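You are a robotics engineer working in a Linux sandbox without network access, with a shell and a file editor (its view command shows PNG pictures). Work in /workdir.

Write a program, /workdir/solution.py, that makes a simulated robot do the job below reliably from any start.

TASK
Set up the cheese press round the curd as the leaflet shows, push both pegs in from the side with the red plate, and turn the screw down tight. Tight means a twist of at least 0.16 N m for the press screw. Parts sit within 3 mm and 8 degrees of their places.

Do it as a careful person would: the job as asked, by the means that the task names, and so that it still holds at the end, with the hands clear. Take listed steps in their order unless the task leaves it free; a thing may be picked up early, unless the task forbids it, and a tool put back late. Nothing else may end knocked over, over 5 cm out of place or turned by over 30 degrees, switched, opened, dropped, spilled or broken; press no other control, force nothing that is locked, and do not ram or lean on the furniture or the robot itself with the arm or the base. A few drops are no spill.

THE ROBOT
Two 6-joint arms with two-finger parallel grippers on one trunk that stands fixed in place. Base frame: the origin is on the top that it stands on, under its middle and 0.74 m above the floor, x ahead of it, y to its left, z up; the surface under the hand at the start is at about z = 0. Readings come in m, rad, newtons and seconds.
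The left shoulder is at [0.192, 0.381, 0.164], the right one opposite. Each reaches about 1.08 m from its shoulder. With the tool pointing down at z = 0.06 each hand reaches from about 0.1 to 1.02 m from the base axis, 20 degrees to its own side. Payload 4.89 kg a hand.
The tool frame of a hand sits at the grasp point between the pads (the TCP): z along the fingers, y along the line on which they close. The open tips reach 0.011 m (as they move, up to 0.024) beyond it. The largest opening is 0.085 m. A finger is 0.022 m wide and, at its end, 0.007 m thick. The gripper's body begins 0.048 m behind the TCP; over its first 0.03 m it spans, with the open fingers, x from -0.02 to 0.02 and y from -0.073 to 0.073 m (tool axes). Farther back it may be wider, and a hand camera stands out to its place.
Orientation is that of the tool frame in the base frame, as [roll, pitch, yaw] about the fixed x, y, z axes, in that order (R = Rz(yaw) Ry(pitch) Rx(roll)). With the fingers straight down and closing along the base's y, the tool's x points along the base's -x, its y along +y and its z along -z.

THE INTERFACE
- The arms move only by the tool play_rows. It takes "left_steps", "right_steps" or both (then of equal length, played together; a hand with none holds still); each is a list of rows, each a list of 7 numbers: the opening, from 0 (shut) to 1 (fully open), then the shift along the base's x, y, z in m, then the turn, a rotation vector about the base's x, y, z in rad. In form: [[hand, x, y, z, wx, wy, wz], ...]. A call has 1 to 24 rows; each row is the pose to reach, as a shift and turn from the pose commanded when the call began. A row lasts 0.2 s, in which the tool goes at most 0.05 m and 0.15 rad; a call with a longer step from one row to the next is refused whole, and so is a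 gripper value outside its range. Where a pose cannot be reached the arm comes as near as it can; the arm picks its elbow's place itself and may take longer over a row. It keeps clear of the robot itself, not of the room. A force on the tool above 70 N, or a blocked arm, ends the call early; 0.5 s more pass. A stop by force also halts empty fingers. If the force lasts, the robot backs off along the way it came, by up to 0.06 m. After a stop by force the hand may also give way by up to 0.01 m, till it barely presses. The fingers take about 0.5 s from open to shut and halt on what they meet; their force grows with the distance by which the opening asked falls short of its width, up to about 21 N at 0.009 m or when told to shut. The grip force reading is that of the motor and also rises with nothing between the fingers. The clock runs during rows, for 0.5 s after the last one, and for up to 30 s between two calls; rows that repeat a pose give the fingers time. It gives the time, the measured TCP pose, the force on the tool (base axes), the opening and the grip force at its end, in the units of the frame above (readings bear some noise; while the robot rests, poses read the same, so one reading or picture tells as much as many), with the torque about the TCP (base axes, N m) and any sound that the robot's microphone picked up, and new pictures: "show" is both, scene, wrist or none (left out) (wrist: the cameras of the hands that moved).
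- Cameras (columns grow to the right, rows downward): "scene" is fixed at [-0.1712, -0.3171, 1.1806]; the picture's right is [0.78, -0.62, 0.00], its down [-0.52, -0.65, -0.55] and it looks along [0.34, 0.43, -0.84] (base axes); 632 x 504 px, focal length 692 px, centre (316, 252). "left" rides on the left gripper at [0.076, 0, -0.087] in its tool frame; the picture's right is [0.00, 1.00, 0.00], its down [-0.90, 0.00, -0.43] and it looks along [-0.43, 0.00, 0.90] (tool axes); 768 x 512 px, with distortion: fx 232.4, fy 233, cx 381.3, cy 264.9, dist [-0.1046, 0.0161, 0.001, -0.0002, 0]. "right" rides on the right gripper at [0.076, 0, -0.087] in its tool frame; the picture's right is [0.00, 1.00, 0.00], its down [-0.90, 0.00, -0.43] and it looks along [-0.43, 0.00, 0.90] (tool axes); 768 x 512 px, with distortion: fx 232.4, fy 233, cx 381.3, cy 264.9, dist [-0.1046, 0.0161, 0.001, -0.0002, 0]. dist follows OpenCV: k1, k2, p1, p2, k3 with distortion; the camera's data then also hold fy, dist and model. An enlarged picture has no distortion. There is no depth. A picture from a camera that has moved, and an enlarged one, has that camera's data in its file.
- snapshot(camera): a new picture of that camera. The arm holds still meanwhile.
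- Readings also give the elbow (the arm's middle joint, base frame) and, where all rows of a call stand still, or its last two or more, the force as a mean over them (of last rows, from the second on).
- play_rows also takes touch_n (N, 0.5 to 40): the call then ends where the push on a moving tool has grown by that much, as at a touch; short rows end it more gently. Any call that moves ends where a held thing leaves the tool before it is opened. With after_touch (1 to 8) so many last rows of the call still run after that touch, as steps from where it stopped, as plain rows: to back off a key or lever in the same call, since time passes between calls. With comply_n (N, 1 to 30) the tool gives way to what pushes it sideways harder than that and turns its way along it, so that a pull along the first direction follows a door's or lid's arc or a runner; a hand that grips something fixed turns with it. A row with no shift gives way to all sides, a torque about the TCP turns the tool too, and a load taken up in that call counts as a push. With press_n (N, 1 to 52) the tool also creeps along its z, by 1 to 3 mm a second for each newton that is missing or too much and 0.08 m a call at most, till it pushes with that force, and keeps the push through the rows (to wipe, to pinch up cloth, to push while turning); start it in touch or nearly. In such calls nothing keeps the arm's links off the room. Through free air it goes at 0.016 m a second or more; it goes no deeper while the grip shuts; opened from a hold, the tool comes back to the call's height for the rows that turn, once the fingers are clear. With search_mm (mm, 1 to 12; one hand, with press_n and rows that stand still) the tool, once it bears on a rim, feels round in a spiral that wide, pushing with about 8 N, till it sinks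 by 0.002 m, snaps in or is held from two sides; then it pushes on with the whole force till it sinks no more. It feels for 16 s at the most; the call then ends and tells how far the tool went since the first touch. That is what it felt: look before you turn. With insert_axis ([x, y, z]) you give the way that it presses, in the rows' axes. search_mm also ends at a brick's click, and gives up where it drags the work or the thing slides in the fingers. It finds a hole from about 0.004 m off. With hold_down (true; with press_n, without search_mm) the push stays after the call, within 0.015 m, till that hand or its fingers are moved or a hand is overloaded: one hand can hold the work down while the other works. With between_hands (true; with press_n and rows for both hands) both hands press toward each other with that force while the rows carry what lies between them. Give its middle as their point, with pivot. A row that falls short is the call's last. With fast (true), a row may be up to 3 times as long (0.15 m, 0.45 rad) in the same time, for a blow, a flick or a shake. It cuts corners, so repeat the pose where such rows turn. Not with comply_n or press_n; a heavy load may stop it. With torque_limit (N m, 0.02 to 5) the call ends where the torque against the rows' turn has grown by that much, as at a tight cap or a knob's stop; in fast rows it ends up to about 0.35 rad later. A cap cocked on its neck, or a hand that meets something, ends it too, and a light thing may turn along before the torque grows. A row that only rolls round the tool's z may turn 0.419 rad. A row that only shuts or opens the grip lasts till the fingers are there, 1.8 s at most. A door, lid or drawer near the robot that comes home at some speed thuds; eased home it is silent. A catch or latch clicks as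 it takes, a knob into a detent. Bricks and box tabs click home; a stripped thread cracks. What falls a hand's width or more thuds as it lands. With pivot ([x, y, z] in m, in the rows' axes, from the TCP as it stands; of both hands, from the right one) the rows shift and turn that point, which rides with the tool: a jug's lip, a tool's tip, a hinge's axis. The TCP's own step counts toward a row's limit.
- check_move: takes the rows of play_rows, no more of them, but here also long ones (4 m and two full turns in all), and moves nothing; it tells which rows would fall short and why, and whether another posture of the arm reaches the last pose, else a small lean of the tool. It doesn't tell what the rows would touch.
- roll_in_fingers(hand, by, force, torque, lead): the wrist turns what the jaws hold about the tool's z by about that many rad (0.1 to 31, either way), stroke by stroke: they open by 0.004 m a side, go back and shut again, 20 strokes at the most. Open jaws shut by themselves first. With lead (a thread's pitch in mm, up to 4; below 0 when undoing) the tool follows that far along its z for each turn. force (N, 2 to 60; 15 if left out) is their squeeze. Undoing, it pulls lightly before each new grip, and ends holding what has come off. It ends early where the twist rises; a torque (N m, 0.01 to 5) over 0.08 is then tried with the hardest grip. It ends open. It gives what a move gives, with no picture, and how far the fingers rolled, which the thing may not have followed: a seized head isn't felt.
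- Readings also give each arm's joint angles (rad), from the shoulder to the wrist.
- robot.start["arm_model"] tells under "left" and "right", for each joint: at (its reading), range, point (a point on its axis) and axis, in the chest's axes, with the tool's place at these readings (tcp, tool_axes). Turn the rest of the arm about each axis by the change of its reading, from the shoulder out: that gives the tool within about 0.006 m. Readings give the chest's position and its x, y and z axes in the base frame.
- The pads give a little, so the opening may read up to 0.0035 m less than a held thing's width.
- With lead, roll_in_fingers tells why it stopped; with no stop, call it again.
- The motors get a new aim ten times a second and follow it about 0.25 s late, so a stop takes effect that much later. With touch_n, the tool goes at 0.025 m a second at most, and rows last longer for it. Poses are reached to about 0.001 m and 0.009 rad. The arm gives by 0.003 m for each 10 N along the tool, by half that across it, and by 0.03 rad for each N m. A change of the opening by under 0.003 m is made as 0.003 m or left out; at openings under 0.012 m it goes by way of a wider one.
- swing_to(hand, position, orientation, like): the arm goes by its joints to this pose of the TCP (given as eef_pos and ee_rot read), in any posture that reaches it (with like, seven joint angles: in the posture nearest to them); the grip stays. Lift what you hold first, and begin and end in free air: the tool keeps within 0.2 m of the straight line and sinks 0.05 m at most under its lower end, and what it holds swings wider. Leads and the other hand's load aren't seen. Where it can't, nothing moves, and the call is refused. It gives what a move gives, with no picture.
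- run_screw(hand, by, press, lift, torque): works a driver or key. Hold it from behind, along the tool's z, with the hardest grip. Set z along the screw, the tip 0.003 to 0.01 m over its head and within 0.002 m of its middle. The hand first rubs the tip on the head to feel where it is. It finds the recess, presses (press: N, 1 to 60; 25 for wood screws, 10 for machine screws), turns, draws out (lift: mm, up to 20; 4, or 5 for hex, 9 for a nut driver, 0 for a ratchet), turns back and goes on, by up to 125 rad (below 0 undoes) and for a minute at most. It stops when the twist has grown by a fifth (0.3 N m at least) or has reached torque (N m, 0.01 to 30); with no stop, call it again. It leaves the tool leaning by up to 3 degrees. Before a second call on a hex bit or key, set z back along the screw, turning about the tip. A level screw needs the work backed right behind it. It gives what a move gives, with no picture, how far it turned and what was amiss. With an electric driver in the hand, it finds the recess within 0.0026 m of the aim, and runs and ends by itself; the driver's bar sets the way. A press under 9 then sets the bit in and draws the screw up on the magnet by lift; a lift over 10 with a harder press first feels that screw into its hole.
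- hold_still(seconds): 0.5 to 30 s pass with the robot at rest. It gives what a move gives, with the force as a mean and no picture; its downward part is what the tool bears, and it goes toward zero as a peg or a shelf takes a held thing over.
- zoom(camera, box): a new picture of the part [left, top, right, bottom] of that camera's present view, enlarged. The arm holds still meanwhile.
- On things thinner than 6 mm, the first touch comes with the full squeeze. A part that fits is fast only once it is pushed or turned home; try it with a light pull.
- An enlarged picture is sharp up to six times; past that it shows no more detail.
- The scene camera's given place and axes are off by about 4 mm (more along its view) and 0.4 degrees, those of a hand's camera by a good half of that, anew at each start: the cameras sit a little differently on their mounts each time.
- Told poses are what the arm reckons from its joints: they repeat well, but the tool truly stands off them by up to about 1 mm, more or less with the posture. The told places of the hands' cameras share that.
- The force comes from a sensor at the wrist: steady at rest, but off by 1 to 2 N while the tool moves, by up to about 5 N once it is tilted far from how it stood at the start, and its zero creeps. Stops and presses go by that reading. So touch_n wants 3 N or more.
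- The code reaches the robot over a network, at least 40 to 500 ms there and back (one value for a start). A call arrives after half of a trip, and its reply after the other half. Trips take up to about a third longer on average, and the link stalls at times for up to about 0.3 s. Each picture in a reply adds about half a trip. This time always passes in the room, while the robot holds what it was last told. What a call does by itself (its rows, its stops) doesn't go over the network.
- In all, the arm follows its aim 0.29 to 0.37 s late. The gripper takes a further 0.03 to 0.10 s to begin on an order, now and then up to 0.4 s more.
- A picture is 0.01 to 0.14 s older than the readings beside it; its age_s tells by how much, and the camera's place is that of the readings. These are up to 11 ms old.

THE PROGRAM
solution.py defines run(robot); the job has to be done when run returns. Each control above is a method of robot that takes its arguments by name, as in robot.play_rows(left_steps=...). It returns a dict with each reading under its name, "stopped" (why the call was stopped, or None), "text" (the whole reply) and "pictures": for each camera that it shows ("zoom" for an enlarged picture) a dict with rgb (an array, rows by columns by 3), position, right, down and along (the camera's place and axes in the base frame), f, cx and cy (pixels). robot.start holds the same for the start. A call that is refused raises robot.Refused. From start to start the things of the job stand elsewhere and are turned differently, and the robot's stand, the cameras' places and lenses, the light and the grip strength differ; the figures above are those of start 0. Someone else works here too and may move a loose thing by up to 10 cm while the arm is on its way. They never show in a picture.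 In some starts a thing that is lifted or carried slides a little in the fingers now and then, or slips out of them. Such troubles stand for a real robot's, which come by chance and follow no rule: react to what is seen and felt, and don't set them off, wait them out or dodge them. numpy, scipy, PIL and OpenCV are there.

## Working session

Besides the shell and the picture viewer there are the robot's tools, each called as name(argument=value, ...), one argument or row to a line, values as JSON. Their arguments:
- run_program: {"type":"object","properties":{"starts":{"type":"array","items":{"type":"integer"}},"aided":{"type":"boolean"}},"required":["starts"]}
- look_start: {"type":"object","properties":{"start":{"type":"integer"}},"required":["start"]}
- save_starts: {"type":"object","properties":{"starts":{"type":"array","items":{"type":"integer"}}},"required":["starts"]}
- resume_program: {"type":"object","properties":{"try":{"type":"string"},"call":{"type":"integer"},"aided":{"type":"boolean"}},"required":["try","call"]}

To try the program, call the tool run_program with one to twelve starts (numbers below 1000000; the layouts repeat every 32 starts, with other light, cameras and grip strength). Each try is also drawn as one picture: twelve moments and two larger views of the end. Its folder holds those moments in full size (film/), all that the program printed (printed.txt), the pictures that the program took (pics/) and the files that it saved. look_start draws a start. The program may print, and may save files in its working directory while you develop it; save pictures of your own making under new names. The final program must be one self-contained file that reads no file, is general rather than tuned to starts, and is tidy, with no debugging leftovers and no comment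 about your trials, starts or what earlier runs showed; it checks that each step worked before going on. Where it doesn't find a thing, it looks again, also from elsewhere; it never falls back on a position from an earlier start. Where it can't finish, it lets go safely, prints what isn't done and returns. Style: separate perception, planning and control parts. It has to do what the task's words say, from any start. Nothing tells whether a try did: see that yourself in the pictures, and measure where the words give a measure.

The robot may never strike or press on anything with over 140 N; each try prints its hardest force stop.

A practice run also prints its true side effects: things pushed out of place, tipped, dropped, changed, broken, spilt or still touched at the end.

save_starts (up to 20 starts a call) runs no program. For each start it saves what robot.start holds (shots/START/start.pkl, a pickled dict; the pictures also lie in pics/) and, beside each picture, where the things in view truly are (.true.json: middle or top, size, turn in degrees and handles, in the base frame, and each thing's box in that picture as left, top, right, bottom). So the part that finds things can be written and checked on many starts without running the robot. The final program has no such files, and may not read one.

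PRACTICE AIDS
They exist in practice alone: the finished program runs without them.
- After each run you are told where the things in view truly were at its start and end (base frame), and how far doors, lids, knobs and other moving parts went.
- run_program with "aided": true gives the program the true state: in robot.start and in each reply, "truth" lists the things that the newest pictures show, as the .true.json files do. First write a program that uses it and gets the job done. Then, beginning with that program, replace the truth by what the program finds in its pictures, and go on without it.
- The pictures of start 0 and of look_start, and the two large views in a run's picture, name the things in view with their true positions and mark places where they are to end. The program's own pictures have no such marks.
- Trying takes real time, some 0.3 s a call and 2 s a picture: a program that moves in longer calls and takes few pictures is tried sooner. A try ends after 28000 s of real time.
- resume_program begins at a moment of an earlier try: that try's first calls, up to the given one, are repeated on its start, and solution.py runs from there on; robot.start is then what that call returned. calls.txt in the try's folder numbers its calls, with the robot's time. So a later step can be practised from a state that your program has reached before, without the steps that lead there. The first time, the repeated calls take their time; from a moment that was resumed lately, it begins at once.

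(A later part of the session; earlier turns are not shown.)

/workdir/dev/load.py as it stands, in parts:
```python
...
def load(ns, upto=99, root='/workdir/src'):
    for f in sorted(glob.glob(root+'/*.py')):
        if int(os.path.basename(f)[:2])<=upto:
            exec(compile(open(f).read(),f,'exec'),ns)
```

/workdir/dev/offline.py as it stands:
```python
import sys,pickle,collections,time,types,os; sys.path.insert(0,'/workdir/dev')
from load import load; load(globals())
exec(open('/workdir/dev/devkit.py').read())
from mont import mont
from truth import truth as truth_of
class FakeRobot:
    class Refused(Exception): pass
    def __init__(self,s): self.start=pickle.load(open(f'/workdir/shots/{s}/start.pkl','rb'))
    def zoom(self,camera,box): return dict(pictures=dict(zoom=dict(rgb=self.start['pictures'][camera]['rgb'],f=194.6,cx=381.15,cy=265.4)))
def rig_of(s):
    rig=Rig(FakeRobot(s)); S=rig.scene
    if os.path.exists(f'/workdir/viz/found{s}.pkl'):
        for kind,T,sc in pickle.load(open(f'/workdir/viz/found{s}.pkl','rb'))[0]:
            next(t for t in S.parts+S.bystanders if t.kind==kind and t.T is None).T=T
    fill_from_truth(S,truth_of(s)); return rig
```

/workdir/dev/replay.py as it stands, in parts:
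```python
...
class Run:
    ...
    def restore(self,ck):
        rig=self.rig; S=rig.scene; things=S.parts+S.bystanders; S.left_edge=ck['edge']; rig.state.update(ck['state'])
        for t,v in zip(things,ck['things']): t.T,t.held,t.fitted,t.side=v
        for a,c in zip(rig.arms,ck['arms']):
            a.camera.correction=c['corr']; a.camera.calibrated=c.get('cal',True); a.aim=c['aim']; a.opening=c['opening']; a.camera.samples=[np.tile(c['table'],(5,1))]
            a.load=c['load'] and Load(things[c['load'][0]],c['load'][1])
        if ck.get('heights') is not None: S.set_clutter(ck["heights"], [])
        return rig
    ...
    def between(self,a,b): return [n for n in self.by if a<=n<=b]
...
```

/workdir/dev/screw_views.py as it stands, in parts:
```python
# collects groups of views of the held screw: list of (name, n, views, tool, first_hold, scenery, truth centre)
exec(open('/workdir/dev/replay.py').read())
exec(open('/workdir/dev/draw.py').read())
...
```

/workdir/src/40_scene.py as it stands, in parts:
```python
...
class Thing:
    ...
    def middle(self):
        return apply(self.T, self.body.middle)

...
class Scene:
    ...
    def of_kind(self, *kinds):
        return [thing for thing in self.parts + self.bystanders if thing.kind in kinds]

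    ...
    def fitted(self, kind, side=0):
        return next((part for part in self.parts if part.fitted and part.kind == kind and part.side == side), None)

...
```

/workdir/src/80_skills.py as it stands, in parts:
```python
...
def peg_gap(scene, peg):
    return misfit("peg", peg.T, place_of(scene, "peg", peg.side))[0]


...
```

run_program(
  starts=[98,102,105,106,109,111,112,114],
  aided=true,
)

```text
start 98: the program ran to its end; ended at 1779 s after 804 calls; force stops 0; side effects: none; picture: runs/041_start98/film.png
truly, at the start (base frame, m): cheese press base middle [0.349, 0.012, 0.021], turned 91.0 degrees; press post middle [0.181, -0.185, 0.096], turned 175.0 degrees; locking peg middle [0.315, -0.348, 0.006], turned -2.0 degrees; press post middle [0.592, -0.237, 0.096], turned 13.0 degrees; locking peg middle [0.252, -0.197, 0.006], turned 58.0 degrees; whey dish middle [0.144, 0.274, 0.012], turned 128.0 degrees; drainer middle [0.319, 0.472, 0.009], turned -74.0 degrees; round curd middle [0.273, 0.362, 0.018], turned 87.0 degrees; mould hoop middle [0.432, 0.228, 0.026], turned 36.0 degrees; follower middle [0.355, -0.174, 0.017], turned -59.0 degrees; pressure block middle [0.247, -0.261, 0.013], turned 96.0 degrees; cross beam middle [0.181, 0.024, 0.015], turned -100.0 degrees; press screw middle [0.406, -0.338, 0.016], turned -146.0 degrees; leaflet middle [0.61, 0.028, 0.133], turned -89.0 degrees; post holder middle [0.445, -0.24, 0.017], turned -90.0 degrees; gingerbread man middle [0.46, -0.445, 0.045], turned -90.0 degrees
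truly, at the end (base frame, m): cheese press base middle [0.349, 0.012, 0.021], turned 91.0 degrees; press post middle [0.35, -0.076, 0.107], turned -89.0 degrees; locking peg middle [0.352, 0.1, 0.182], turned 91.0 degrees; press post middle [0.347, 0.1, 0.107], turned 91.0 degrees; locking peg middle [0.355, -0.076, 0.182], turned 93.0 degrees; whey dish middle [0.349, 0.012, 0.048], turned 129.0 degrees; drainer middle [0.349, 0.012, 0.049], turned -163.0 degrees; round curd middle [0.349, 0.011, 0.063], turned 86.0 degrees; mould hoop middle [0.349, 0.012, 0.071], turned 22.0 degrees; follower middle [0.349, 0.012, 0.097], turned -28.0 degrees; pressure block middle [0.348, 0.013, 0.115], turned 142.0 degrees; cross beam middle [0.349, 0.012, 0.169], turned -89.0 degrees; press screw middle [0.349, 0.012, 0.173], turned -118.0 degrees; door gable middle [0.475, -0.575, 0.059], turned -90.0 degrees; side wall middle [0.375, -0.575, 0.038], turned -90.0 degrees; garden board middle [0.38, -0.815, 0.011], turned -90.0 degrees
trouble: the curd slipped out of the left hand
trouble: the left hand's grip was unsteady
trouble: no way was found to take the curd
trouble: no way was found to take the curd
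trouble: no way was found to take the curd
trouble: the follower slipped out of the right hand
trouble: the peg slipped out of the right hand
trouble: the peg slipped out of the left hand
the press is set up, pegged and tight

start 102: the program ran to its end; ended at 2107 s after 605 calls; force stops 0; side effects: none; picture: runs/041_start102/film.png
truly, at the start (base frame, m): cheese press base middle [0.339, 0.014, 0.021], turned -91.0 degrees; press post middle [0.297, -0.171, 0.096], turned -4.0 degrees; locking peg middle [0.349, -0.207, 0.007], turned 16.0 degrees; press post middle [0.14, -0.2, 0.096], turned -24.0 degrees; locking peg middle [0.353, -0.376, 0.006], turned 121.0 degrees; whey dish middle [0.145, 0.224, 0.012], turned 101.0 degrees; drainer middle [0.249, 0.362, 0.009], turned 104.0 degrees; round curd middle [0.385, 0.435, 0.018], turned -180.0 degrees; mould hoop middle [0.381, 0.228, 0.026], turned 29.0 degrees; pressure block middle [0.456, -0.108, 0.013], turned -80.0 degrees; cross beam middle [0.143, 0.009, 0.015], turned -66.0 degrees; press screw middle [0.466, 0.089, 0.016], turned 72.0 degrees; leaflet middle [0.624, 0.052, 0.133], turned -89.0 degrees; gingerbread man middle [0.46, -0.445, 0.045], turned -90.0 degrees; post holder middle [0.445, -0.24, 0.017], turned -90.0 degrees; curd saucer middle [0.41, 0.335, 0.004], turned -90.0 degrees
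truly, at the end (base frame, m): cheese press base middle [0.339, 0.014, 0.021], turned -91.0 degrees; press post middle [0.338, -0.074, 0.107], turned -91.0 degrees; locking peg middle [0.386, -0.119, 0.007], turned -49.0 degrees; press post middle [0.34, 0.102, 0.107], turned 89.0 degrees; locking peg middle [0.335, -0.073, 0.182], turned -91.0 degrees; whey dish middle [0.338, 0.013, 0.048], turned 101.0 degrees; drainer middle [0.338, 0.013, 0.049], turned 43.0 degrees; round curd middle [0.339, 0.014, 0.063], turned 110.0 degrees; mould hoop middle [0.339, 0.014, 0.071], turned -2.0 degrees; follower middle [0.34, 0.014, 0.097], turned 139.0 degrees; pressure block middle [0.339, 0.013, 0.115], turned -81.0 degrees; cross beam middle [0.339, 0.014, 0.169], turned -91.0 degrees; press screw middle [0.466, 0.089, 0.016], turned 72.0 degrees; door gable middle [0.475, -0.575, 0.059], turned -90.0 degrees; side wall middle [0.375, -0.575, 0.038], turned -90.0 degrees; garden board middle [0.38, -0.815, 0.011], turned -90.0 degrees
trouble: the curd slipped out of the left hand
trouble: the left hand's grip was unsteady
trouble: the peg slipped out of the right hand
trouble: no way was found to take the peg
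trouble: no way was found to take the peg
trouble: no way was found to take the peg
trouble: no way was found to take the peg
trouble: no way was found to take the peg
trouble: no way was found to take the peg
trouble: no way was found to take the peg
trouble: no way was found to take the peg
trouble: no way was found to take the peg
trouble: no way was found to take the peg
trouble: no way was found to take the peg
trouble: no way was found to take the peg
trouble: no way was found to take the peg
trouble: no way was found to take the peg
trouble: no way was found to take the peg
trouble: no way was found to take the peg
trouble: no way was found to take the peg
trouble: no way was found to take the peg
trouble: no way was found to take the peg
trouble: no way was found to take the peg
giving up: no way was found to take the peg
not done: the peg is not fitted; the screw is not fitted; the screw is not tight

start 105: the program ran to its end; ended at 1280 s after 565 calls; force stops 15, the hardest at 113 N; side effects: cp post1 is still touched; picture: runs/041_start105/film.png
truly, at the start (base frame, m): cheese press base middle [0.367, 0.013, 0.021], turned 98.0 degrees; press post middle [0.367, -0.33, 0.096], turned 55.0 degrees; locking peg middle [0.272, -0.138, 0.006], turned -7.0 degrees; press post middle [0.158, -0.138, 0.025], turned -44.0 degrees; locking peg middle [0.373, -0.261, 0.006], turned -48.0 degrees; whey dish middle [0.062, 0.141, 0.012], turned 176.0 degrees; drainer middle [0.261, 0.443, 0.009], turned 68.0 degrees; round curd middle [0.291, 0.31, 0.018], turned 54.0 degrees; mould hoop middle [0.419, 0.228, 0.026], turned -81.0 degrees; follower middle [0.279, -0.191, 0.017], turned 159.0 degrees; pressure block middle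 [0.167, -0.213, 0.013], turned -20.0 degrees; cross beam middle [0.22, 0.029, 0.015], turned -94.0 degrees; press screw middle [0.391, -0.171, 0.016], turned -12.0 degrees; leaflet middle [0.624, 0.076, 0.133], turned -89.0 degrees; gingerbread man middle [0.46, -0.445, 0.045], turned -90.0 degrees; curd saucer middle [0.41, 0.335, 0.004], turned -90.0 degrees
truly, at the end (base frame, m): cheese press base middle [0.367, 0.013, 0.021], turned 98.0 degrees; press post middle [0.378, -0.074, 0.107], turned -83.0 degrees; locking peg middle [0.278, -0.139, 0.007], turned 1.0 degrees; press post middle [0.376, -0.665, 0.295], turned -147.0 degrees; locking peg middle [0.321, -0.32, 0.007], turned 27.0 degrees; whey dish middle [0.366, 0.013, 0.048], turned 155.0 degrees; drainer middle [0.367, 0.014, 0.049], turned 37.0 degrees; round curd middle [0.367, 0.013, 0.063], turned 58.0 degrees; mould hoop middle [0.367, 0.013, 0.071], turned -104.0 degrees; follower middle [0.368, 0.013, 0.097], turned -178.0 degrees; pressure block middle [0.367, 0.013, 0.115], turned -27.0 degrees; cross beam middle [0.204, 0.04, 0.015], turned -86.0 degrees; press screw middle [0.397, -0.166, 0.016], turned -14.0 degrees; door gable middle [0.475, -0.575, 0.059], turned -90.0 degrees; side wall middle [0.375, -0.575, 0.038], turned -90.0 degrees; garden board middle [0.38, -0.815, 0.011], turned -90.0 degrees
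m was stopped: stopped in row 3 (right hand): the force on the tool passed its limit at 76 N (the readings are from after the stop); the commanded pose is now the measured one
trouble: the right arm was stopped: stopped in row 3 (right hand): the force on the tool passed its limit at 113 N (the readings are from after the stop); the commanded pose is now the measured one
trouble: the right arm was stopped: stopped in row 3 (right hand): the force on the tool passed its limit at 90 N (the readings are from after the stop); the commanded pose is now the measured one
trouble: the right arm was stopped: stopped in row 3 (right hand): the force on the tool passed its limit at 76 N (the readings are from after the stop); the commanded pose is now the measured one
trouble: the right arm was stopped: stopped in row 3 (right hand): the force on the tool passed its limit at 112 N (the readings are from after the stop); the commanded pose is now the measured one
trouble: the right arm was stopped: stopped in row 3 (right hand): the force on the tool passed its limit at 90 N (the readings are from after the stop); the commanded pose is now the measured one
trouble: the right arm was stopped: stopped in row 3 (right hand): the force on the tool passed its limit at 76 N (the readings are from after the stop); the commanded pose is now the measured one
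trouble: the right arm was stopped: stopped in row 3 (right hand): the force on the tool passed its limit at 75 N (the readings are from after the stop); the commanded pose is now the measured one
trouble: the right arm was stopped: stopped in row 3 (right hand): the force on the tool passed its limit at 100 N (the readings are from after the stop); the commanded pose is now the measured one
trouble: the right arm was stopped: stopped in row 3 (right hand): the force on the tool passed its limit at 77 N (the readings are from after the stop); the commanded pose is now the measured one
trouble: the right arm was stopped: stopped in row 3 (right hand): the force on the tool passed its limit at 76 N (the readings are from after the stop); the commanded pose is now the measured one
giving up: the right arm was stopped: stopped in row 3 (right hand): the force on the tool passed its limit at 76 N (the readings are from after the stop); the commanded pose is now the measured one
not done: the post is not fitted; the beam is not fitted; the peg is not fitted; the peg is not fitted; the screw is not fitted; the screw is not tight

start 106: the program ran to its end; ended at 1514 s after 727 calls; force stops 0; side effects: none; picture: runs/041_start106/film.png
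truly, at the start (base frame, m): cheese press base middle [0.382, 0.021, 0.021], turned -59.0 degrees; press post middle [0.193, -0.201, 0.096], turned 113.0 degrees; locking peg middle [0.346, -0.341, 0.006], turned -30.0 degrees; press post middle [0.382, -0.244, 0.096], turned -109.0 degrees; locking peg middle [0.201, -0.293, 0.006], turned -88.0 degrees; whey dish middle [0.172, 0.231, 0.012], turned -171.0 degrees; drainer middle [0.203, 0.355, 0.009], turned -82.0 degrees; round curd middle [0.527, 0.32, 0.018], turned -18.0 degrees; mould hoop middle [0.313, 0.257, 0.026], turned 91.0 degrees; follower middle [0.207, -0.134, 0.017], turned -100.0 degrees; pressure block middle [0.555, -0.225, 0.013], turned 116.0 degrees; press screw middle [0.347, -0.173, 0.016], turned 89.0 degrees; leaflet middle [0.619, 0.055, 0.133], turned -90.0 degrees; post holder middle [0.445, -0.24, 0.017], turned -90.0 degrees; gingerbread man middle [0.46, -0.445, 0.045], turned -90.0 degrees; curd saucer middle [0.41, 0.335, 0.004], turned -90.0 degrees
truly, at the end (base frame, m): cheese press base middle [0.382, 0.021, 0.021], turned -59.0 degrees; press post middle [0.337, 0.096, 0.107], turned 121.0 degrees; locking peg middle [0.423, -0.057, 0.182], turned -60.0 degrees; press post middle [0.428, -0.055, 0.107], turned -59.0 degrees; locking peg middle [0.333, 0.093, 0.182], turned -57.0 degrees; whey dish middle [0.383, 0.02, 0.048], turned 159.0 degrees; drainer middle [0.383, 0.02, 0.049], turned -21.0 degrees; round curd middle [0.382, 0.02, 0.063], turned -63.0 degrees; mould hoop middle [0.383, 0.021, 0.071], turned 15.0 degrees; follower middle [0.384, 0.02, 0.097], turned -69.0 degrees; pressure block middle [0.384, 0.02, 0.115], turned 117.0 degrees; cross beam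 middle [0.383, 0.021, 0.169], turned 121.0 degrees; press screw middle [0.383, 0.021, 0.173], turned 91.0 degrees; door gable middle [0.475, -0.575, 0.059], turned -90.0 degrees; side wall middle [0.375, -0.575, 0.038], turned -90.0 degrees; garden board middle [0.38, -0.815, 0.011], turned -90.0 degrees
trouble: the hoop slipped out of the left hand
trouble: the block slipped out of the left hand
trouble: the screw slipped out of the left hand
the press is set up, pegged and tight

start 109: the program ran to its end; ended at 1704 s after 776 calls; force stops 0; side effects: none; picture: runs/041_start109/film.png
truly, at the start (base frame, m): cheese press base middle [0.355, 0.115, 0.021], turned -90.0 degrees; press post middle [0.276, -0.112, 0.096], turned 83.0 degrees; locking peg middle [0.164, 0.033, 0.006], turned 36.0 degrees; press post middle [0.184, -0.068, 0.096], turned 81.0 degrees; locking peg middle [0.644, -0.21, 0.006], turned -63.0 degrees; whey dish middle [0.079, 0.264, 0.012], turned 5.0 degrees; drainer middle [0.221, 0.316, 0.009], turned 62.0 degrees; round curd middle [0.582, 0.464, 0.018], turned 128.0 degrees; mould hoop middle [0.386, 0.32, 0.026], turned 0.0 degrees; follower middle [0.18, 0.15, 0.017], turned 163.0 degrees; pressure block middle [0.191, -0.159, 0.013], turned 103.0 degrees; cross beam middle [0.251, 0.068, 0.015], turned -90.0 degrees; press screw middle [0.467, 0.128, 0.016], turned 113.0 degrees; post holder middle [0.445, -0.14, 0.017], turned -90.0 degrees; leaflet middle [0.619, 0.155, 0.133], turned -90.0 degrees; curd saucer middle [0.41, 0.435, 0.004], turned -90.0 degrees
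truly, at the end (base frame, m): cheese press base middle [0.355, 0.115, 0.021], turned -90.0 degrees; press post middle [0.355, 0.027, 0.107], turned 90.0 degrees; locking peg middle [0.351, 0.026, 0.182], turned -90.0 degrees; press post middle [0.355, 0.203, 0.107], turned 90.0 degrees; locking peg middle [0.35, 0.203, 0.182], turned -88.0 degrees; whey dish middle [0.355, 0.115, 0.048], turned 21.0 degrees; drainer middle [0.356, 0.115, 0.049], turned -148.0 degrees; round curd middle [0.355, 0.115, 0.063], turned 77.0 degrees; mould hoop middle [0.355, 0.115, 0.071], turned -30.0 degrees; follower middle [0.355, 0.115, 0.097], turned 178.0 degrees; pressure block middle [0.356, 0.115, 0.115], turned 133.0 degrees; cross beam middle [0.355, 0.115, 0.169], turned -90.0 degrees; press screw middle [0.355, 0.115, 0.173], turned 120.0 degrees; garden board middle [0.38, -0.715, 0.011], turned -90.0 degrees; leaflet middle [0.618, -0.715, 0.133], turned -90.0 degrees; sugar stick middle [0.224, -0.715, 0.015], turned 0.0 degrees
trouble: the dish slipped out of the left hand
trouble: the curd slipped out of the left hand
giving up: a peg would not go in further
not done: a peg is not pushed home

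start 111: the program ran to its end; ended at 2627 s after 959 calls; force stops 0; side effects: none; picture: runs/041_start111/film.png
truly, at the start (base frame, m): cheese press base middle [0.337, -0.077, 0.021], turned -92.0 degrees; press post middle [0.472, -0.043, 0.096], turned -122.0 degrees; locking peg middle [0.15, -0.553, 0.006], turned -151.0 degrees; press post middle [0.339, -0.367, 0.096], turned 177.0 degrees; locking peg middle [0.311, -0.26, 0.006], turned -50.0 degrees; whey dish middle [0.329, 0.136, 0.012], turned -91.0 degrees; drainer middle [0.328, 0.28, 0.009], turned -49.0 degrees; round curd middle [0.481, 0.275, 0.021], turned 120.0 degrees; mould hoop middle [0.472, 0.081, 0.026], turned -6.0 degrees; follower middle [0.14, -0.223, 0.017], turned -5.0 degrees; pressure block middle [0.12, -0.111, 0.013], turned 106.0 degrees; cross beam middle [0.23, -0.085, 0.015], turned -90.0 degrees; press screw middle [0.219, -0.316, 0.016], turned -5.0 degrees; leaflet middle [0.619, -0.045, 0.133], turned -90.0 degrees; yellow lollipop middle [0.355, -0.557, 0.037], turned -90.0 degrees; red lollipop middle [0.27, -0.533, 0.037], turned -90.0 degrees
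truly, at the end (base frame, m): cheese press base middle [0.337, -0.077, 0.021], turned -92.0 degrees; press post middle [0.472, -0.043, 0.096], turned -122.0 degrees; locking peg middle [0.15, -0.553, 0.006], turned -151.0 degrees; press post middle [0.339, -0.367, 0.096], turned 177.0 degrees; locking peg middle [0.311, -0.26, 0.006], turned -50.0 degrees; whey dish middle [0.337, -0.077, 0.048], turned -108.0 degrees; drainer middle [0.337, -0.077, 0.049], turned -96.0 degrees; round curd middle [0.336, -0.078, 0.063], turned 62.0 degrees; mould hoop middle [0.689, 0.446, 0.033], turned 49.0 degrees; follower middle [0.14, -0.223, 0.017], turned -5.0 degrees; pressure block middle [0.12, -0.111, 0.013], turned 106.0 degrees; cross beam middle [0.23, -0.085, 0.015], turned -90.0 degrees; press screw middle [0.219, -0.316, 0.016], turned -5.0 degrees; door gable middle [0.475, -0.675, 0.059], turned -90.0 degrees; side wall middle [0.375, -0.675, 0.038], turned -90.0 degrees; yellow lollipop middle [0.355, -0.557, 0.037], turned -90.0 degrees
truly, parts that move: hall door turns from 0 (shut) to 100 (open) degrees: 69 at the start, 69 to 69 on the way, 69 at the end
trouble: the dish slipped out of the left hand
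trouble: the curd slipped out of the right hand
trouble: the curd can't be brought to its place as it is held
trouble: the hoop slipped out of the left hand
trouble: the hoop is not where it was seen
trouble: the hoop is not where it was seen
trouble: the hoop is not where it was seen
trouble: the hoop is not where it was seen
trouble: the hoop is not where it was seen
trouble: the hoop has to be taken another way
trouble: no way was found to take the hoop
trouble: no way was found to take the hoop
trouble: no way was found to take the hoop
trouble: no way was found to take the hoop
giving up: no way was found to take the hoop
not done: the hoop is not fitted; the follower is not fitted; the block is not fitted; the post is not fitted; the post is not fitted; the beam is not fitted; the peg is not fitted; the peg is not fitted; the screw is not fitted; the screw is not tight

start 112: the program ran to its end; ended at 1744 s after 813 calls; force stops 0; side effects: none; picture: runs/041_start112/film.png
truly, at the start (base frame, m): cheese press base middle [0.338, 0.012, 0.021], turned -90.0 degrees; press post middle [0.448, -0.06, 0.096], turned -111.0 degrees; locking peg middle [0.39, -0.374, 0.006], turned -120.0 degrees; press post middle [0.287, -0.212, 0.017], turned 65.0 degrees; locking peg middle [0.236, -0.24, 0.006], turned -46.0 degrees; whey dish middle [0.268, 0.229, 0.012], turned -3.0 degrees; drainer middle [0.23, 0.365, 0.009], turned 167.0 degrees; round curd middle [0.555, 0.369, 0.018], turned -115.0 degrees; mould hoop middle [0.45, 0.201, 0.026], turned 102.0 degrees; follower middle [0.188, -0.157, 0.017], turned -12.0 degrees; pressure block middle [0.32, -0.133, 0.013], turned -97.0 degrees; cross beam middle [0.144, 0.013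, 0.015], turned 60.0 degrees; press screw middle [0.381, -0.181, 0.016], turned 176.0 degrees; leaflet middle [0.621, 0.046, 0.133], turned -90.0 degrees; post holder middle [0.445, -0.24, 0.017], turned -90.0 degrees; curd saucer middle [0.41, 0.335, 0.004], turned -90.0 degrees
truly, at the end (base frame, m): cheese press base middle [0.338, 0.012, 0.021], turned -90.0 degrees; press post middle [0.338, -0.076, 0.107], turned -90.0 degrees; locking peg middle [0.331, 0.1, 0.182], turned -87.0 degrees; press post middle [0.338, 0.1, 0.107], turned -90.0 degrees; locking peg middle [0.334, -0.076, 0.182], turned -90.0 degrees; whey dish middle [0.338, 0.012, 0.048], turned -17.0 degrees; drainer middle [0.338, 0.012, 0.049], turned 103.0 degrees; round curd middle [0.338, 0.011, 0.063], turned -162.0 degrees; mould hoop middle [0.338, 0.012, 0.071], turned 72.0 degrees; follower middle [0.338, 0.012, 0.097], turned 17.0 degrees; pressure block middle [0.338, 0.012, 0.115], turned -83.0 degrees; cross beam middle [0.338, 0.012, 0.169], turned 90.0 degrees; press screw middle [0.338, 0.012, 0.173], turned 44.0 degrees; door gable middle [0.475, -0.575, 0.059], turned -90.0 degrees; side wall middle [0.375, -0.575, 0.038], turned -90.0 degrees; garden board middle [0.38, -0.815, 0.011], turned -90.0 degrees
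trouble: the screw slipped out of the right hand
trouble: the screw slipped out of the left hand
trouble: the screw can't be brought to its place as it is held
giving up: a peg would not go in further
not done: a peg is not pushed home

start 114: the program ran to its end; ended at 1859 s after 832 calls; force stops 0; side effects: cp curd was dropped, not set down; cp post1 was dropped, not set down; cp beam was dropped, not set down; picture: runs/041_start114/film.png
truly, at the start (base frame, m): cheese press base middle [0.343, 0.121, 0.021], turned -92.0 degrees; press post middle [0.451, 0.229, 0.096], turned 53.0 degrees; locking peg middle [0.145, -0.235, 0.006], turned 32.0 degrees; press post middle [0.341, -0.043, 0.096], turned -154.0 degrees; locking peg middle [0.153, -0.335, 0.006], turned -88.0 degrees; whey dish middle [0.25, 0.318, 0.012], turned -93.0 degrees; drainer middle [0.277, 0.473, 0.009], turned -88.0 degrees; round curd middle [0.343, 0.603, 0.018], turned -58.0 degrees; mould hoop middle [0.37, 0.309, 0.026], turned -84.0 degrees; follower middle [0.132, 0.127, 0.017], turned 59.0 degrees; pressure block middle [0.312, -0.108, 0.013], turned -93.0 degrees; cross beam middle [0.224, 0.092, 0.015], turned -87.0 degrees; press screw middle [0.458, 0.025, 0.016], turned -179.0 degrees; curd saucer middle [0.41, 0.435, 0.004], turned -90.0 degrees; leaflet middle [0.623, 0.169, 0.133], turned -89.0 degrees; post holder middle [0.445, -0.14, 0.017], turned -90.0 degrees
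truly, at the end (base frame, m): cheese press base middle [0.343, 0.121, 0.021], turned -93.0 degrees; press post middle [0.339, 0.033, 0.107], turned 88.0 degrees; locking peg middle [0.334, 0.033, 0.182], turned -94.0 degrees; press post middle [0.347, 0.209, 0.107], turned 88.0 degrees; locking peg middle [0.343, 0.209, 0.182], turned -92.0 degrees; whey dish middle [0.343, 0.121, 0.048], turned -49.0 degrees; drainer middle [0.344, 0.122, 0.049], turned -167.0 degrees; round curd middle [0.344, 0.122, 0.063], turned -142.0 degrees; mould hoop middle [0.343, 0.122, 0.071], turned -86.0 degrees; follower middle [0.343, 0.121, 0.097], turned 42.0 degrees; pressure block middle [0.343, 0.121, 0.115], turned -66.0 degrees; cross beam middle [0.343, 0.121, 0.169], turned -93.0 degrees; press screw middle [0.343, 0.121, 0.173], turned 131.0 degrees; garden board middle [0.38, -0.715, 0.011], turned -90.0 degrees; leaflet middle [0.619, -0.715, 0.133], turned -90.0 degrees; sugar stick middle [0.224, -0.715, 0.015], turned 0.0 degrees
trouble: the dish slipped out of the left hand
trouble: the curd slipped out of the left hand
trouble: the left hand's grip was unsteady
trouble: the post slipped out of the right hand
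trouble: the post slipped out of the right hand
trouble: the beam slipped out of the left hand
trouble: the base is not where it was seen
trouble: the left arm could not go all the way
trouble: the left arm found no free route
the press is set up, pegged and tight
```

```bash
cd /workdir; sl(){ awk -F'[][ ]' -v a=$2 -v b=$3 '$2>=a && $2<=b' runs/$1/log.txt | cut -c1-150; }; grep -a "TROUBLE\|STOP\|SHORT\|SOUND\|search_table\|set_aside\|==\|Traceback" runs/041_start105/log.txt | cut -c1-140 | head -50
```

```text
[73 172s c70] == dish dish left cost 1.36 g0.00 w5/23 tilt 19 side 0 at [0.062 0.14  0.011] park -1.0
[88 216s c76] TROUBLE the left arm found no free route
[89 216s c81] TROUBLE the left arm found no free route
[89 216s c81] -- set_aside 
[101 248s c94] == dish dish right cost 1.41 g0.00 w5/23 tilt 19 side 0 at [0.12  0.12  0.012] park -1.0
[126 302s c115] == drainer drainer right cost 5.25 g1.12 w76/85 tilt 30 side 0 at [0.261 0.443 0.01 ] park -1.0
[138 344s c120]   STOP (made) drop of drainer at [0.352 0.234 0.074]
[139 346s c120] TROUBLE the drainer slipped out of the right hand
[153 386s c155] == drainer drainer right cost 4.27 g0.86 w76/85 tilt 26 side 0 at [0.335 0.318 0.03 ] park -1.0
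[178 461s c162] == curd curd left cost 3.21 g0.00 w56/74 tilt 0 side 0 at [0.29  0.31  0.018] park -1.0
[193 497s c164]   STOP (made) drop of curd at [0.366 0.012 0.115]
[194 498s c164] TROUBLE the curd slipped out of the left hand
[206 530s c182]   STOP (off) post [0.158, -0.138, 0.025] tilt 82 8 mm
[206 530s c189] == curd curd right cost 2.78 g0.00 w56/74 tilt 18 side 0 at [0.362 0.024 0.071] park -1.0
[232 595s c196] == hoop hoop left cost 1.00 g0.00 w67/85 tilt 0 side 0 at [0.419 0.228 0.027] park -1.0
[257 640s c202] == follower follower left cost 0.97 g0.00 w22/40 tilt 0 side 0 at [ 0.278 -0.191  0.017] park -1.0
[281 676s c207] == block block right cost 1.07 g0.35 w40/58 tilt 20 side 0 at [ 0.166 -0.214  0.012] park -1.0
[306 717s c209] == post post right cost 0.54 g0.00 w20/38 tilt 0 side 1 at [ 0.367 -0.33   0.096] park -1.0
[318 733s c210]   STOP play_rows stopped in row 9 (right hand): the held thing left the tool; the commanded pose is now the measured one
[318 733s c210]   SOUND thud
[318 736s c210]   STOP (made) drop of post at [ 0.408 -0.254  0.276]
[319 737s c210] TROUBLE the post slipped out of the right hand
[329 760s c231] -- search_table 
[358 822s c283] == post post right cost 1.90 g1.09 w30/48 tilt 37 side -1 at [ 0.158 -0.137  0.026] park -1.0
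[373 875s c284]   STOP play_rows stopped in row 11 (right hand): the held thing left the tool; the commanded pose is now the measured one
[374 880s c284] TROUBLE the post slipped out of the right hand
[385 905s c309]   STOP (off) follower [0.367, 0.013, 0.097] tilt 0 6 mm
[385 905s c327] == follower block left cost 2.45 g0.00 w40/58 tilt 0 side None at [0.368 0.014 0.115] park -1.0
[409 970s c335] == follower follower left cost 2.06 g0.85 w22/29 tilt 20 side 0 at [0.367 0.014 0.103] park -1.0
[434 1008s c339] == block block left cost 0.43 g0.00 w40/58 tilt 0 side 0 at [0.32  0.22  0.013] park -1.0
[457 1040s c342] == post post right cost 2.39 g1.35 w28/46 tilt 30 side -1 at [ 0.311 -0.23   0.016] park -1.0
[483 1094s c346] TROUBLE the post does not seem to sit right
[495 1132s c363] == post beam left cost 4.71 g0.50 w36/54 tilt 0 side None at [0.22  0.03  0.015] park -1.0
[509 1174s c364]   STOP (made) drop of beam at [0.203 0.061 0.082]
[510 1176s c364] TROUBLE the beam slipped out of the left hand
[519 1194s c375]   STOP (off) peg [0.278, -0.139, 0.007] tilt 42 7 mm
[519 1194s c380] == post post right cost 7.18 g3.15 w28/32 tilt 30 side 1 at [ 0.263 -0.073  0.016] park -1.0
[532 1233s c380] TROUBLE the post can't be brought to its place as it is held
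[533 1233s c381] TROUBLE the post can't be brought to its place as it is held
[533 1233s c381] -- set_aside 
[535 1240s c381]   STOP play_rows stopped in row 7 (right hand): the force on the tool passed its limit at 83 N (the readings are from after
[536 1243s c381] TROUBLE the right arm was stopped: stopped in row 7 (right hand): the force on the tool passed its limit at 83 N (the readi
[536 1243s c381] -- set_aside 
[537 1243s c381]   STOP play_rows stopped in row 3 (right hand): the force on the tool passed its limit at 103 N (the readings are from afte
[538 1246s c381] TROUBLE the right arm was stopped: stopped in row 3 (right hand): the force on the tool passed its limit at 103 N (the read
[538 1246s c381] -- set_aside 
[539 1246s c381]   STOP play_rows stopped in row 3 (right hand): the force on the tool passed its limit at 89 N (the readings are from after
[540 1248s c381] TROUBLE the right arm was stopped: stopped in row 3 (right hand): the force on the tool passed its limit at 89 N (the readi
[540 1248s c381] -- set_aside 
[541 1248s c381]   STOP play_rows stopped in row 3 (right hand): the force on the tool passed its limit at 76 N (the readings are from after
```

```bash
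cd /workdir; for s in 109 112; do echo "## $s"; grep -an "tighten" runs/041_start$s/log.txt | head -1; awk '/-- tighten/{f=1} f' runs/041_start$s/log.txt | grep -av "refit beam\|refit post\|refit base\|refit screw\|look covers" | cut -c1-110 | awk '!/wind q/ || c++%6==0' | head -60; done
```

```text
## 109
233:[425 889s c181] -- tighten 
[425 889s c181] -- tighten 
[429 900s c182]   screw gap 10.9 e[-0.1 -0.3  1.1]
[431 906s c182]     go touch 5 -> False off[-0.1 -0.4  0.4] F[-1.   0.8  0.1] gap 66.4
[432 908s c182]     grip gap 45.2 f37.8
[443 940s c182]     grip gap 45.2 f37.9
[454 972s c183]     grip gap 44.9 f37.7
[465 1005s c183]     grip gap 44.9 f37.9
[476 1037s c183]     grip gap 44.9 f37.5
[487 1069s c183]     grip gap 45.2 f37.9
[498 1104s c183]     grip gap 45.2 f37.6
[509 1136s c183]     grip gap 45.2 f37.3
[514 1142s c183]   STOP play_rows stopped in row 8 (left hand): the torque grew by the amount asked; the comma
[514 1144s c183]     wind q1.85 m-0.19 gap 44.9
[521 1154s c183]     wind q1.66 m0.23 gap 44.9
[527 1160s c184]   screw gap 0.5 e[-0.4 -0.3  0.6]
[527 1160s c184]   STOP (again)
[527 1160s c184] -- tighten 
[531 1166s c186]   screw gap 0.7 e[ 0.6 -0.1  0.9]
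[533 1172s c186]     go touch 5 -> False off[ 0.1 -0.1 -0.2] F[-0.5  0.5  0.1] gap 66.0
[534 1174s c186]     grip gap 46.8 f38.3
[539 1179s c187]   screw gap 0.9 e[ 0.1 -1.1  1.1]
[539 1179s c187] -- look_again [0.355 0.115 0.168]
[551 1212s c194] -- push_home 
[552 1220s c194]     grip gap 0.0 f27.1
[555 1231s c195]     go touch 4 -> False off[-0.4  0.3  0. ] F[-1.   0.8  0.2] gap 0.0
[559 1239s c195]     refit peg 0.92 v1 d[-0.1 -0.4 -0.1] r28 e[-0.4  0.1 -0.2]
[559 1239s c195]   peg gap 0.0
[559 1239s c195] -- tighten 
[563 1244s c197]   screw gap 0.7 e[ 0.3 -0.7  0.8]
[565 1250s c197]     go touch 5 -> False off[ 0.1  0.3 -0.1] F[-0.2  0.5  0.2] gap 66.4
[566 1252s c197]     grip gap 46.8 f37.8
[571 1257s c198]   screw gap 0.8 e[ 0.4 -0.7  1. ]
[571 1257s c198]   STOP (again)
[571 1257s c198] -- tighten 
[575 1262s c200]   screw gap 0.8 e[ 0.4 -0.6  1. ]
[577 1268s c200]     go touch 5 -> False off[-0.  -0.1  0.1] F[0.  0.6 0.2] gap 65.7
[578 1270s c200]     grip gap 46.8 f37.5
[579 1271s c200]     wind q2.56 m0.28 gap 46.8
[583 1275s c201]   screw gap 1.0 e[ 0.5 -0.6  1.1]
[583 1275s c201] -- look_again [0.355 0.115 0.169]
[595 1307s c208] -- push_home 
[596 1316s c208]     grip gap 0.0 f28.0
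[599 1326s c208]     go touch 4 -> False off[-0.5  0.2  0. ] F[-1.   0.7  0.3] gap 0.0
[603 1334s c209]     refit peg 0.93 v1 d[-0.   0.1 -0.2] r49 e[0.2 0.5 0.1]
[603 1334s c209]   peg gap -0.1
[603 1334s c209] -- tighten 
[607 1339s c211]   screw gap 0.9 e[ 0.6 -0.6  1. ]
[609 1345s c211]     go touch 5 -> False off[-0.2  0.2  0. ] F[-0.2  0.7  0.4] gap 65.7
[610 1347s c211]     grip gap 46.8 f37.0
[615 1352s c212]   screw gap 0.8 e[ 0.5 -0.7  1. ]
[615 1352s c212]   STOP (again)
[615 1352s c212] -- tighten 
[619 1356s c213]   screw gap 0.7 e[ 0.3 -0.7  0.8]
[621 1363s c213]     go touch 5 -> False off[ 0.3  0.1 -0.3] F[-0.1  0.6  0.2] gap 65.7
[622 1365s c213]     grip gap 46.4 f37.6
[627 1370s c215]   screw gap 0.9 e[ 0.5 -0.7  1.1]
[627 1370s c215] -- look_again [0.355 0.115 0.168]
[639 1402s c221] -- push_home 
[640 1410s c221]     grip gap 0.0 f31.0
[643 1420s c221]     go touch 4 -> False off[ 0. -0.  0.] F[-0.5  0.8  0.5] gap 0.0
## 112
281:[509 1063s c234] -- tighten 
[509 1063s c234] -- tighten 
[513 1075s c235]   screw gap 11.6 e[ 0.2 -0.7  0.4]
[515 1081s c235]     go touch 5 -> False off[0.  0.3 0.3] F[-0.2  0.7  0.4] gap 65.5
[516 1083s c236]     grip gap 45.1 f35.8
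[527 1114s c236]     grip gap 44.9 f35.4
[538 1146s c236]     grip gap 44.9 f36.1
[549 1177s c236]     grip gap 45.1 f35.1
[560 1209s c236]     grip gap 44.9 f35.8
[571 1240s c236]     grip gap 44.9 f35.7
[582 1271s c236]     grip gap 44.9 f35.4
[593 1304s c236]     grip gap 44.9 f35.5
[598 1310s c236]   STOP play_rows stopped in row 8 (left hand): the torque grew by the amount asked; the comma
[598 1312s c236]     wind q1.77 m-0.11 gap 44.9
[605 1321s c236]     wind q1.57 m0.29 gap 44.9
[609 1325s c237]   screw gap 1.2 e[ 0.2 -0.4  0.1]
[609 1325s c237]   STOP (again)
[609 1325s c237] -- tighten 
[613 1331s c239]   screw gap 1.3 e[ 0.4 -0.4  0.2]
[615 1337s c239]     go touch 5 -> False off[ 0.3 -0.4 -0. ] F[0.  0.2 0.1] gap 65.5
[616 1338s c239]     grip gap 47.3 f35.8
[622 1345s c240]   screw gap 1.2 e[-0.1 -0.9  0.1]
[622 1345s c240] -- look_again [0.338 0.012 0.169]
[633 1373s c247] -- push_home 
[634 1382s c247]     grip gap 0.0 f28.8
[637 1390s c247]     go touch 4 -> False off[-0.7  0.4 -0.4] F[-0.7  0.9  0.1] gap 0.0
[641 1398s c248]     refit peg 0.94 v1 d[-0.3  0.3 -0.2] r45 e[ 0.5  0.1 -0.3]
[641 1398s c248]   peg gap 0.1
[641 1398s c248] -- tighten 
[645 1402s c249]   screw gap 1.1 e[ 0.1 -0.7 -0. ]
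[647 1408s c249]     go touch 5 -> False off[-0.1  0.7  0.2] F[-0.6  0.7  0.2] gap 65.5
[648 1410s c250]     grip gap 46.0 f35.5
[653 1415s c251]   screw gap 1.0 e[-0.4 -0.1 -0.1]
[653 1415s c251]   STOP (again)
[653 1415s c251] -- tighten 
[657 1419s c252]   screw gap 1.1 e[-0.2 -0.1 -0. ]
[659 1425s c252]     go touch 5 -> False off[ 0.2 -0.4  0.1] F[-0.4  1.3  0.3] gap 65.5
[660 1427s c252]     wind q2.54 m0.15 gap 45.6
[660 1427s c252]     grip gap 45.6 f36.0
[666 1433s c254]   screw gap 1.4 e[ 0.2 -0.2  0.3]
[666 1433s c254] -- look_again [0.338 0.012 0.169]
[677 1462s c261] -- push_home 
[678 1471s c262]     grip gap 0.0 f28.7
[681 1479s c262]     go touch 4 -> False off[-0.6  0.5  0.1] F[-0.7  0.9  0.3] gap 0.0
[685 1486s c262]     refit peg 0.94 v1 d[ 0.1  0.1 -0.1] r41 e[-0.1 -0.1 -0.6]
[685 1486s c262]   peg gap 0.1
[685 1486s c262] -- tighten 
[689 1491s c264]   screw gap 1.2 e[ 0.3 -0.1  0.1]
[691 1497s c264]     go touch 5 -> False off[ 0.3 -0.2  0.3] F[-0.1  0.9  0.2] gap 66.0
[692 1499s c264]     grip gap 45.1 f35.5
[698 1505s c265]   screw gap 1.2 e[-0.  -0.1  0. ]
[698 1505s c265]   STOP (again)
[698 1505s c265] -- tighten 
[702 1510s c267]   screw gap 1.2 e[ 0.1 -0.5  0.1]
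[704 1516s c267]     go touch 5 -> False off[-0.1  0.   0.1] F[-0.2  0.6  0.1] gap 66.0
[705 1517s c267]     grip gap 45.1 f36.0
[707 1520s c267]     wind q2.49 m0.59 gap 44.9
[711 1524s c268]   screw gap 1.2 e[ 0.2 -0.2  0.1]
[711 1524s c268] -- look_again [0.338 0.012 0.169]
[722 1552s c276] -- push_home 
[723 1562s c276]     grip gap 0.0 f28.6
```

```bash
cd /workdir; cat > /tmp/t5.py <<'E'
exec(open('/workdir/dev/replay.py').read())
for name,a in (('041_start109',420),('041_start112',500)):
    R=Run(name); last=None
    for n in R.between(a,a+260):
        l=R.by[n]; R.restore(l); S=R.rig.scene
        tr=[t for t in l['truth'] if t['name']=='locking peg']; beam=[t for t in l['truth'] if t['name']=='cross beam']
        pegs=sorted(S.of_kind('peg'),key=lambda p:p.middle[1])
        s=f"true {[(round(t['centre'][0]*1000),round(t['centre'][1]*1000)) for t in sorted(tr,key=lambda t:t['centre'][1])]} beam {[round(t['centre'][0]*1000) for t in beam]} est {[round(p.middle[0]*1000,1) for p in pegs]} beam {S.fitted('beam').middle[0]*1000:.1f} gaps {[round(peg_gap(S,p)*1000,1) for p in pegs]}".replace('np.float64','')
        if s!=last and len(tr)==2: print(n,s); last=s
E
python /tmp/t5.py | awk 'NR%2==0' | cut -c1-150 | head -60
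```

```text
428 true [(351, 27), (351, 203)] beam [355] est [(350.9), (351.4)] beam 354.7 gaps [(0.2), (0.2)]
530 true [(351, 27), (350, 203)] beam [355] est [(350.9), (351.4)] beam 354.9 gaps [(0.4), (0.3)]
541 true [(351, 27), (348, 203)] beam [355] est [(350.9), (351.4)] beam 354.7 gaps [(0.4), (-0.0)]
562 true [(351, 27), (352, 202)] beam [355] est [(351.2), (351.6)] beam 354.7 gaps [(-0.3), (0.0)]
574 true [(351, 27), (350, 203)] beam [355] est [(351.2), (351.6)] beam 355.2 gaps [(0.0), (0.6)]
585 true [(351, 27), (348, 203)] beam [355] est [(351.2), (351.6)] beam 355.3 gaps [(0.3), (0.6)]
606 true [(351, 27), (352, 202)] beam [355] est [(351.1), (352.2)] beam 355.0 gaps [(-0.0), (-0.1)]
618 true [(351, 27), (351, 203)] beam [355] est [(351.1), (352.2)] beam 355.1 gaps [(0.2), (-0.1)]
629 true [(351, 27), (349, 203)] beam [355] est [(351.1), (352.2)] beam 355.1 gaps [(0.3), (-0.1)]
650 true [(351, 27), (352, 202)] beam [355] est [(351.1), (352.3)] beam 355.1 gaps [(0.0), (0.0)]
662 true [(351, 27), (351, 203)] beam [355] est [(351.1), (352.3)] beam 355.5 gaps [(0.8), (-0.0)]
673 true [(351, 27), (349, 203)] beam [355] est [(351.1), (352.3)] beam 355.2 gaps [(0.4), (-0.2)]
512 true [(334, -76), (333, 100)] beam [338] est [(334.7), (334.0)] beam 338.2 gaps [(0.3), (0.5)]
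612 true [(334, -76), (332, 100)] beam [338] est [(334.7), (334.0)] beam 338.3 gaps [(0.6), (0.6)]
624 true [(334, -75), (330, 100)] beam [338] est [(334.7), (334.0)] beam 337.8 gaps [(-0.2), (0.3)]
644 true [(334, -75), (334, 100)] beam [338] est [(334.3), (334.5)] beam 337.5 gaps [(-0.7), (0.1)]
656 true [(334, -76), (333, 100)] beam [338] est [(334.3), (334.5)] beam 337.6 gaps [(-0.2), (-0.2)]
668 true [(334, -76), (332, 100)] beam [338] est [(334.3), (334.5)] beam 338.2 gaps [(0.4), (0.5)]
688 true [(334, -76), (335, 100)] beam [338] est [(334.3), (334.9)] beam 338.0 gaps [(-0.2), (0.1)]
701 true [(334, -76), (333, 100)] beam [338] est [(334.3), (334.9)] beam 337.9 gaps [(0.1), (-0.3)]
713 true [(334, -76), (332, 100)] beam [338] est [(334.3), (334.9)] beam 338.2 gaps [(0.4), (0.1)]
733 true [(334, -76), (335, 100)] beam [338] est [(334.2), (335.1)] beam 338.1 gaps [(-0.0), (0.1)]
746 true [(334, -76), (333, 100)] beam [338] est [(334.2), (335.1)] beam 337.9 gaps [(0.5), (-0.8)]
758 true [(334, -76), (331, 100)] beam [338] est [(334.2), (335.1)] beam 338.1 gaps [(0.4), (-0.3)]
```

```bash
cd /workdir; cat > /tmp/t5.py <<'E'
import pickle,sys
for name,a,b in (('041_start109',425,645),('041_start112',505,690)):
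    out=[]
    with open(f'/workdir/runs/{name}/looks.pkl','rb') as f:
        while True:
            try: l=pickle.load(f)
            except EOFError: break
            tr=sorted([t for t in l['truth'] if t['name']=='locking peg'],key=lambda t:t['centre'][1])
            if a<=l['n']<=b and tr and tr[-1]['centre'][1]>0.09: out.append(f"{l['n']}@{l['state']['clock']:.0f}:{tr[-1]['centre'][0]*1000:.0f}/{tr[-1]['yaw']:.0f}/{tr[-1]['tilt']}")
    print(name,*out)
E
python /tmp/t5.py; awk -F'[][ ]' '$2>=509 && $2<=540' runs/041_start109/log.txt | grep -a "wind\|grip"| cut -c1-80;  awk -F'[][ ]' '$2>=593 && $2<=622' runs/041_start112/log.txt | grep -a "wind\|grip"| cut -c1-80
```

```text
041_start109 425@889:351/-89/11 428@900:351/-89/11 429@900:351/-89/11 526@1160:350/-89/11 527@1160:350/-89/11 530@1166:350/-89/11 531@1166:350/-89/11 538@1179:348/-89/11 539@1179:348/-89/11 541@1183:348/-89/11 543@1185:348/-89/11 547@1198:348/-89/11 551@1212:348/-89/11 559@1239:352/-90/11 562@1244:352/-90/11 563@1244:352/-90/11 570@1257:350/-88/11 571@1257:350/-88/11 574@1262:350/-88/11 575@1262:350/-88/11 582@1275:348/-88/11 583@1275:348/-88/11 585@1278:348/-88/11 587@1281:348/-88/11 591@1294:348/-88/11 595@1307:348/-88/11 603@1334:352/-90/11 606@1339:352/-90/11 607@1339:352/-90/11 614@1352:351/-88/11 615@1352:351/-88/11 618@1356:351/-88/11 619@1356:351/-88/11 626@1370:349/-88/11 627@1370:349/-88/11 629@1374:349/-88/11 631@1376:349/-88/11 635@1389:349/-88/11 639@1402:349/-88/11
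041_start112 506@1053:333/-88/11 509@1063:333/-88/11 512@1075:333/-88/11 513@1075:333/-88/11 608@1325:332/-88/11 609@1325:332/-88/11 612@1331:332/-88/11 613@1331:332/-88/11 621@1345:330/-88/11 622@1345:330/-88/11 624@1348:330/-88/11 626@1350:330/-88/11 630@1363:330/-88/11 633@1373:330/-88/11 641@1398:334/-90/11 644@1402:334/-90/11 645@1402:334/-90/11 652@1415:333/-88/11 653@1415:333/-88/11 656@1419:333/-88/11 657@1419:333/-88/11 665@1433:332/-88/11 666@1433:332/-88/11 668@1437:332/-88/11 670@1439:332/-88/11 674@1452:332/-88/11 677@1462:332/-88/11 685@1486:335/-90/11 688@1491:335/-90/11 689@1491:335/-90/11
[509 1136s c183]     grip gap 45.2 f37.3
[514 1144s c183]     wind q1.85 m-0.19 gap 44.9
[516 1147s c183]     wind q1.81 m0.12 gap 44.9
[517 1148s c183]     wind q1.78 m0.14 gap 44.9
[518 1150s c183]     wind q1.75 m0.15 gap 44.9
[519 1151s c183]     wind q1.72 m0.19 gap 44.9
[520 1152s c183]     wind q1.69 m0.21 gap 44.9
[521 1154s c183]     wind q1.66 m0.23 gap 44.9
[522 1155s c183]     wind q1.64 m0.25 gap 44.9
[523 1156s c183]     wind q1.60 m0.27 gap 44.9
[534 1174s c186]     grip gap 46.8 f38.3
[535 1176s c186]     wind q2.56 m0.27 gap 46.8
[593 1304s c236]     grip gap 44.9 f35.5
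[598 1312s c236]     wind q1.77 m-0.11 gap 44.9
[600 1314s c236]     wind q1.71 m0.15 gap 44.9
[601 1316s c236]     wind q1.68 m0.20 gap 44.9
[602 1317s c236]     wind q1.66 m0.23 gap 44.9
[603 1318s c236]     wind q1.63 m0.24 gap 44.9
[604 1320s c236]     wind q1.60 m0.26 gap 44.9
[605 1321s c236]     wind q1.57 m0.29 gap 44.9
[616 1338s c239]     wind q2.53 m0.10 gap 47.3
[616 1338s c239]     grip gap 47.3 f35.8
[617 1340s c239]     wind q2.51 m0.29 gap 47.3
[618 1341s c239]     wind q2.48 m0.33 gap 47.3
```

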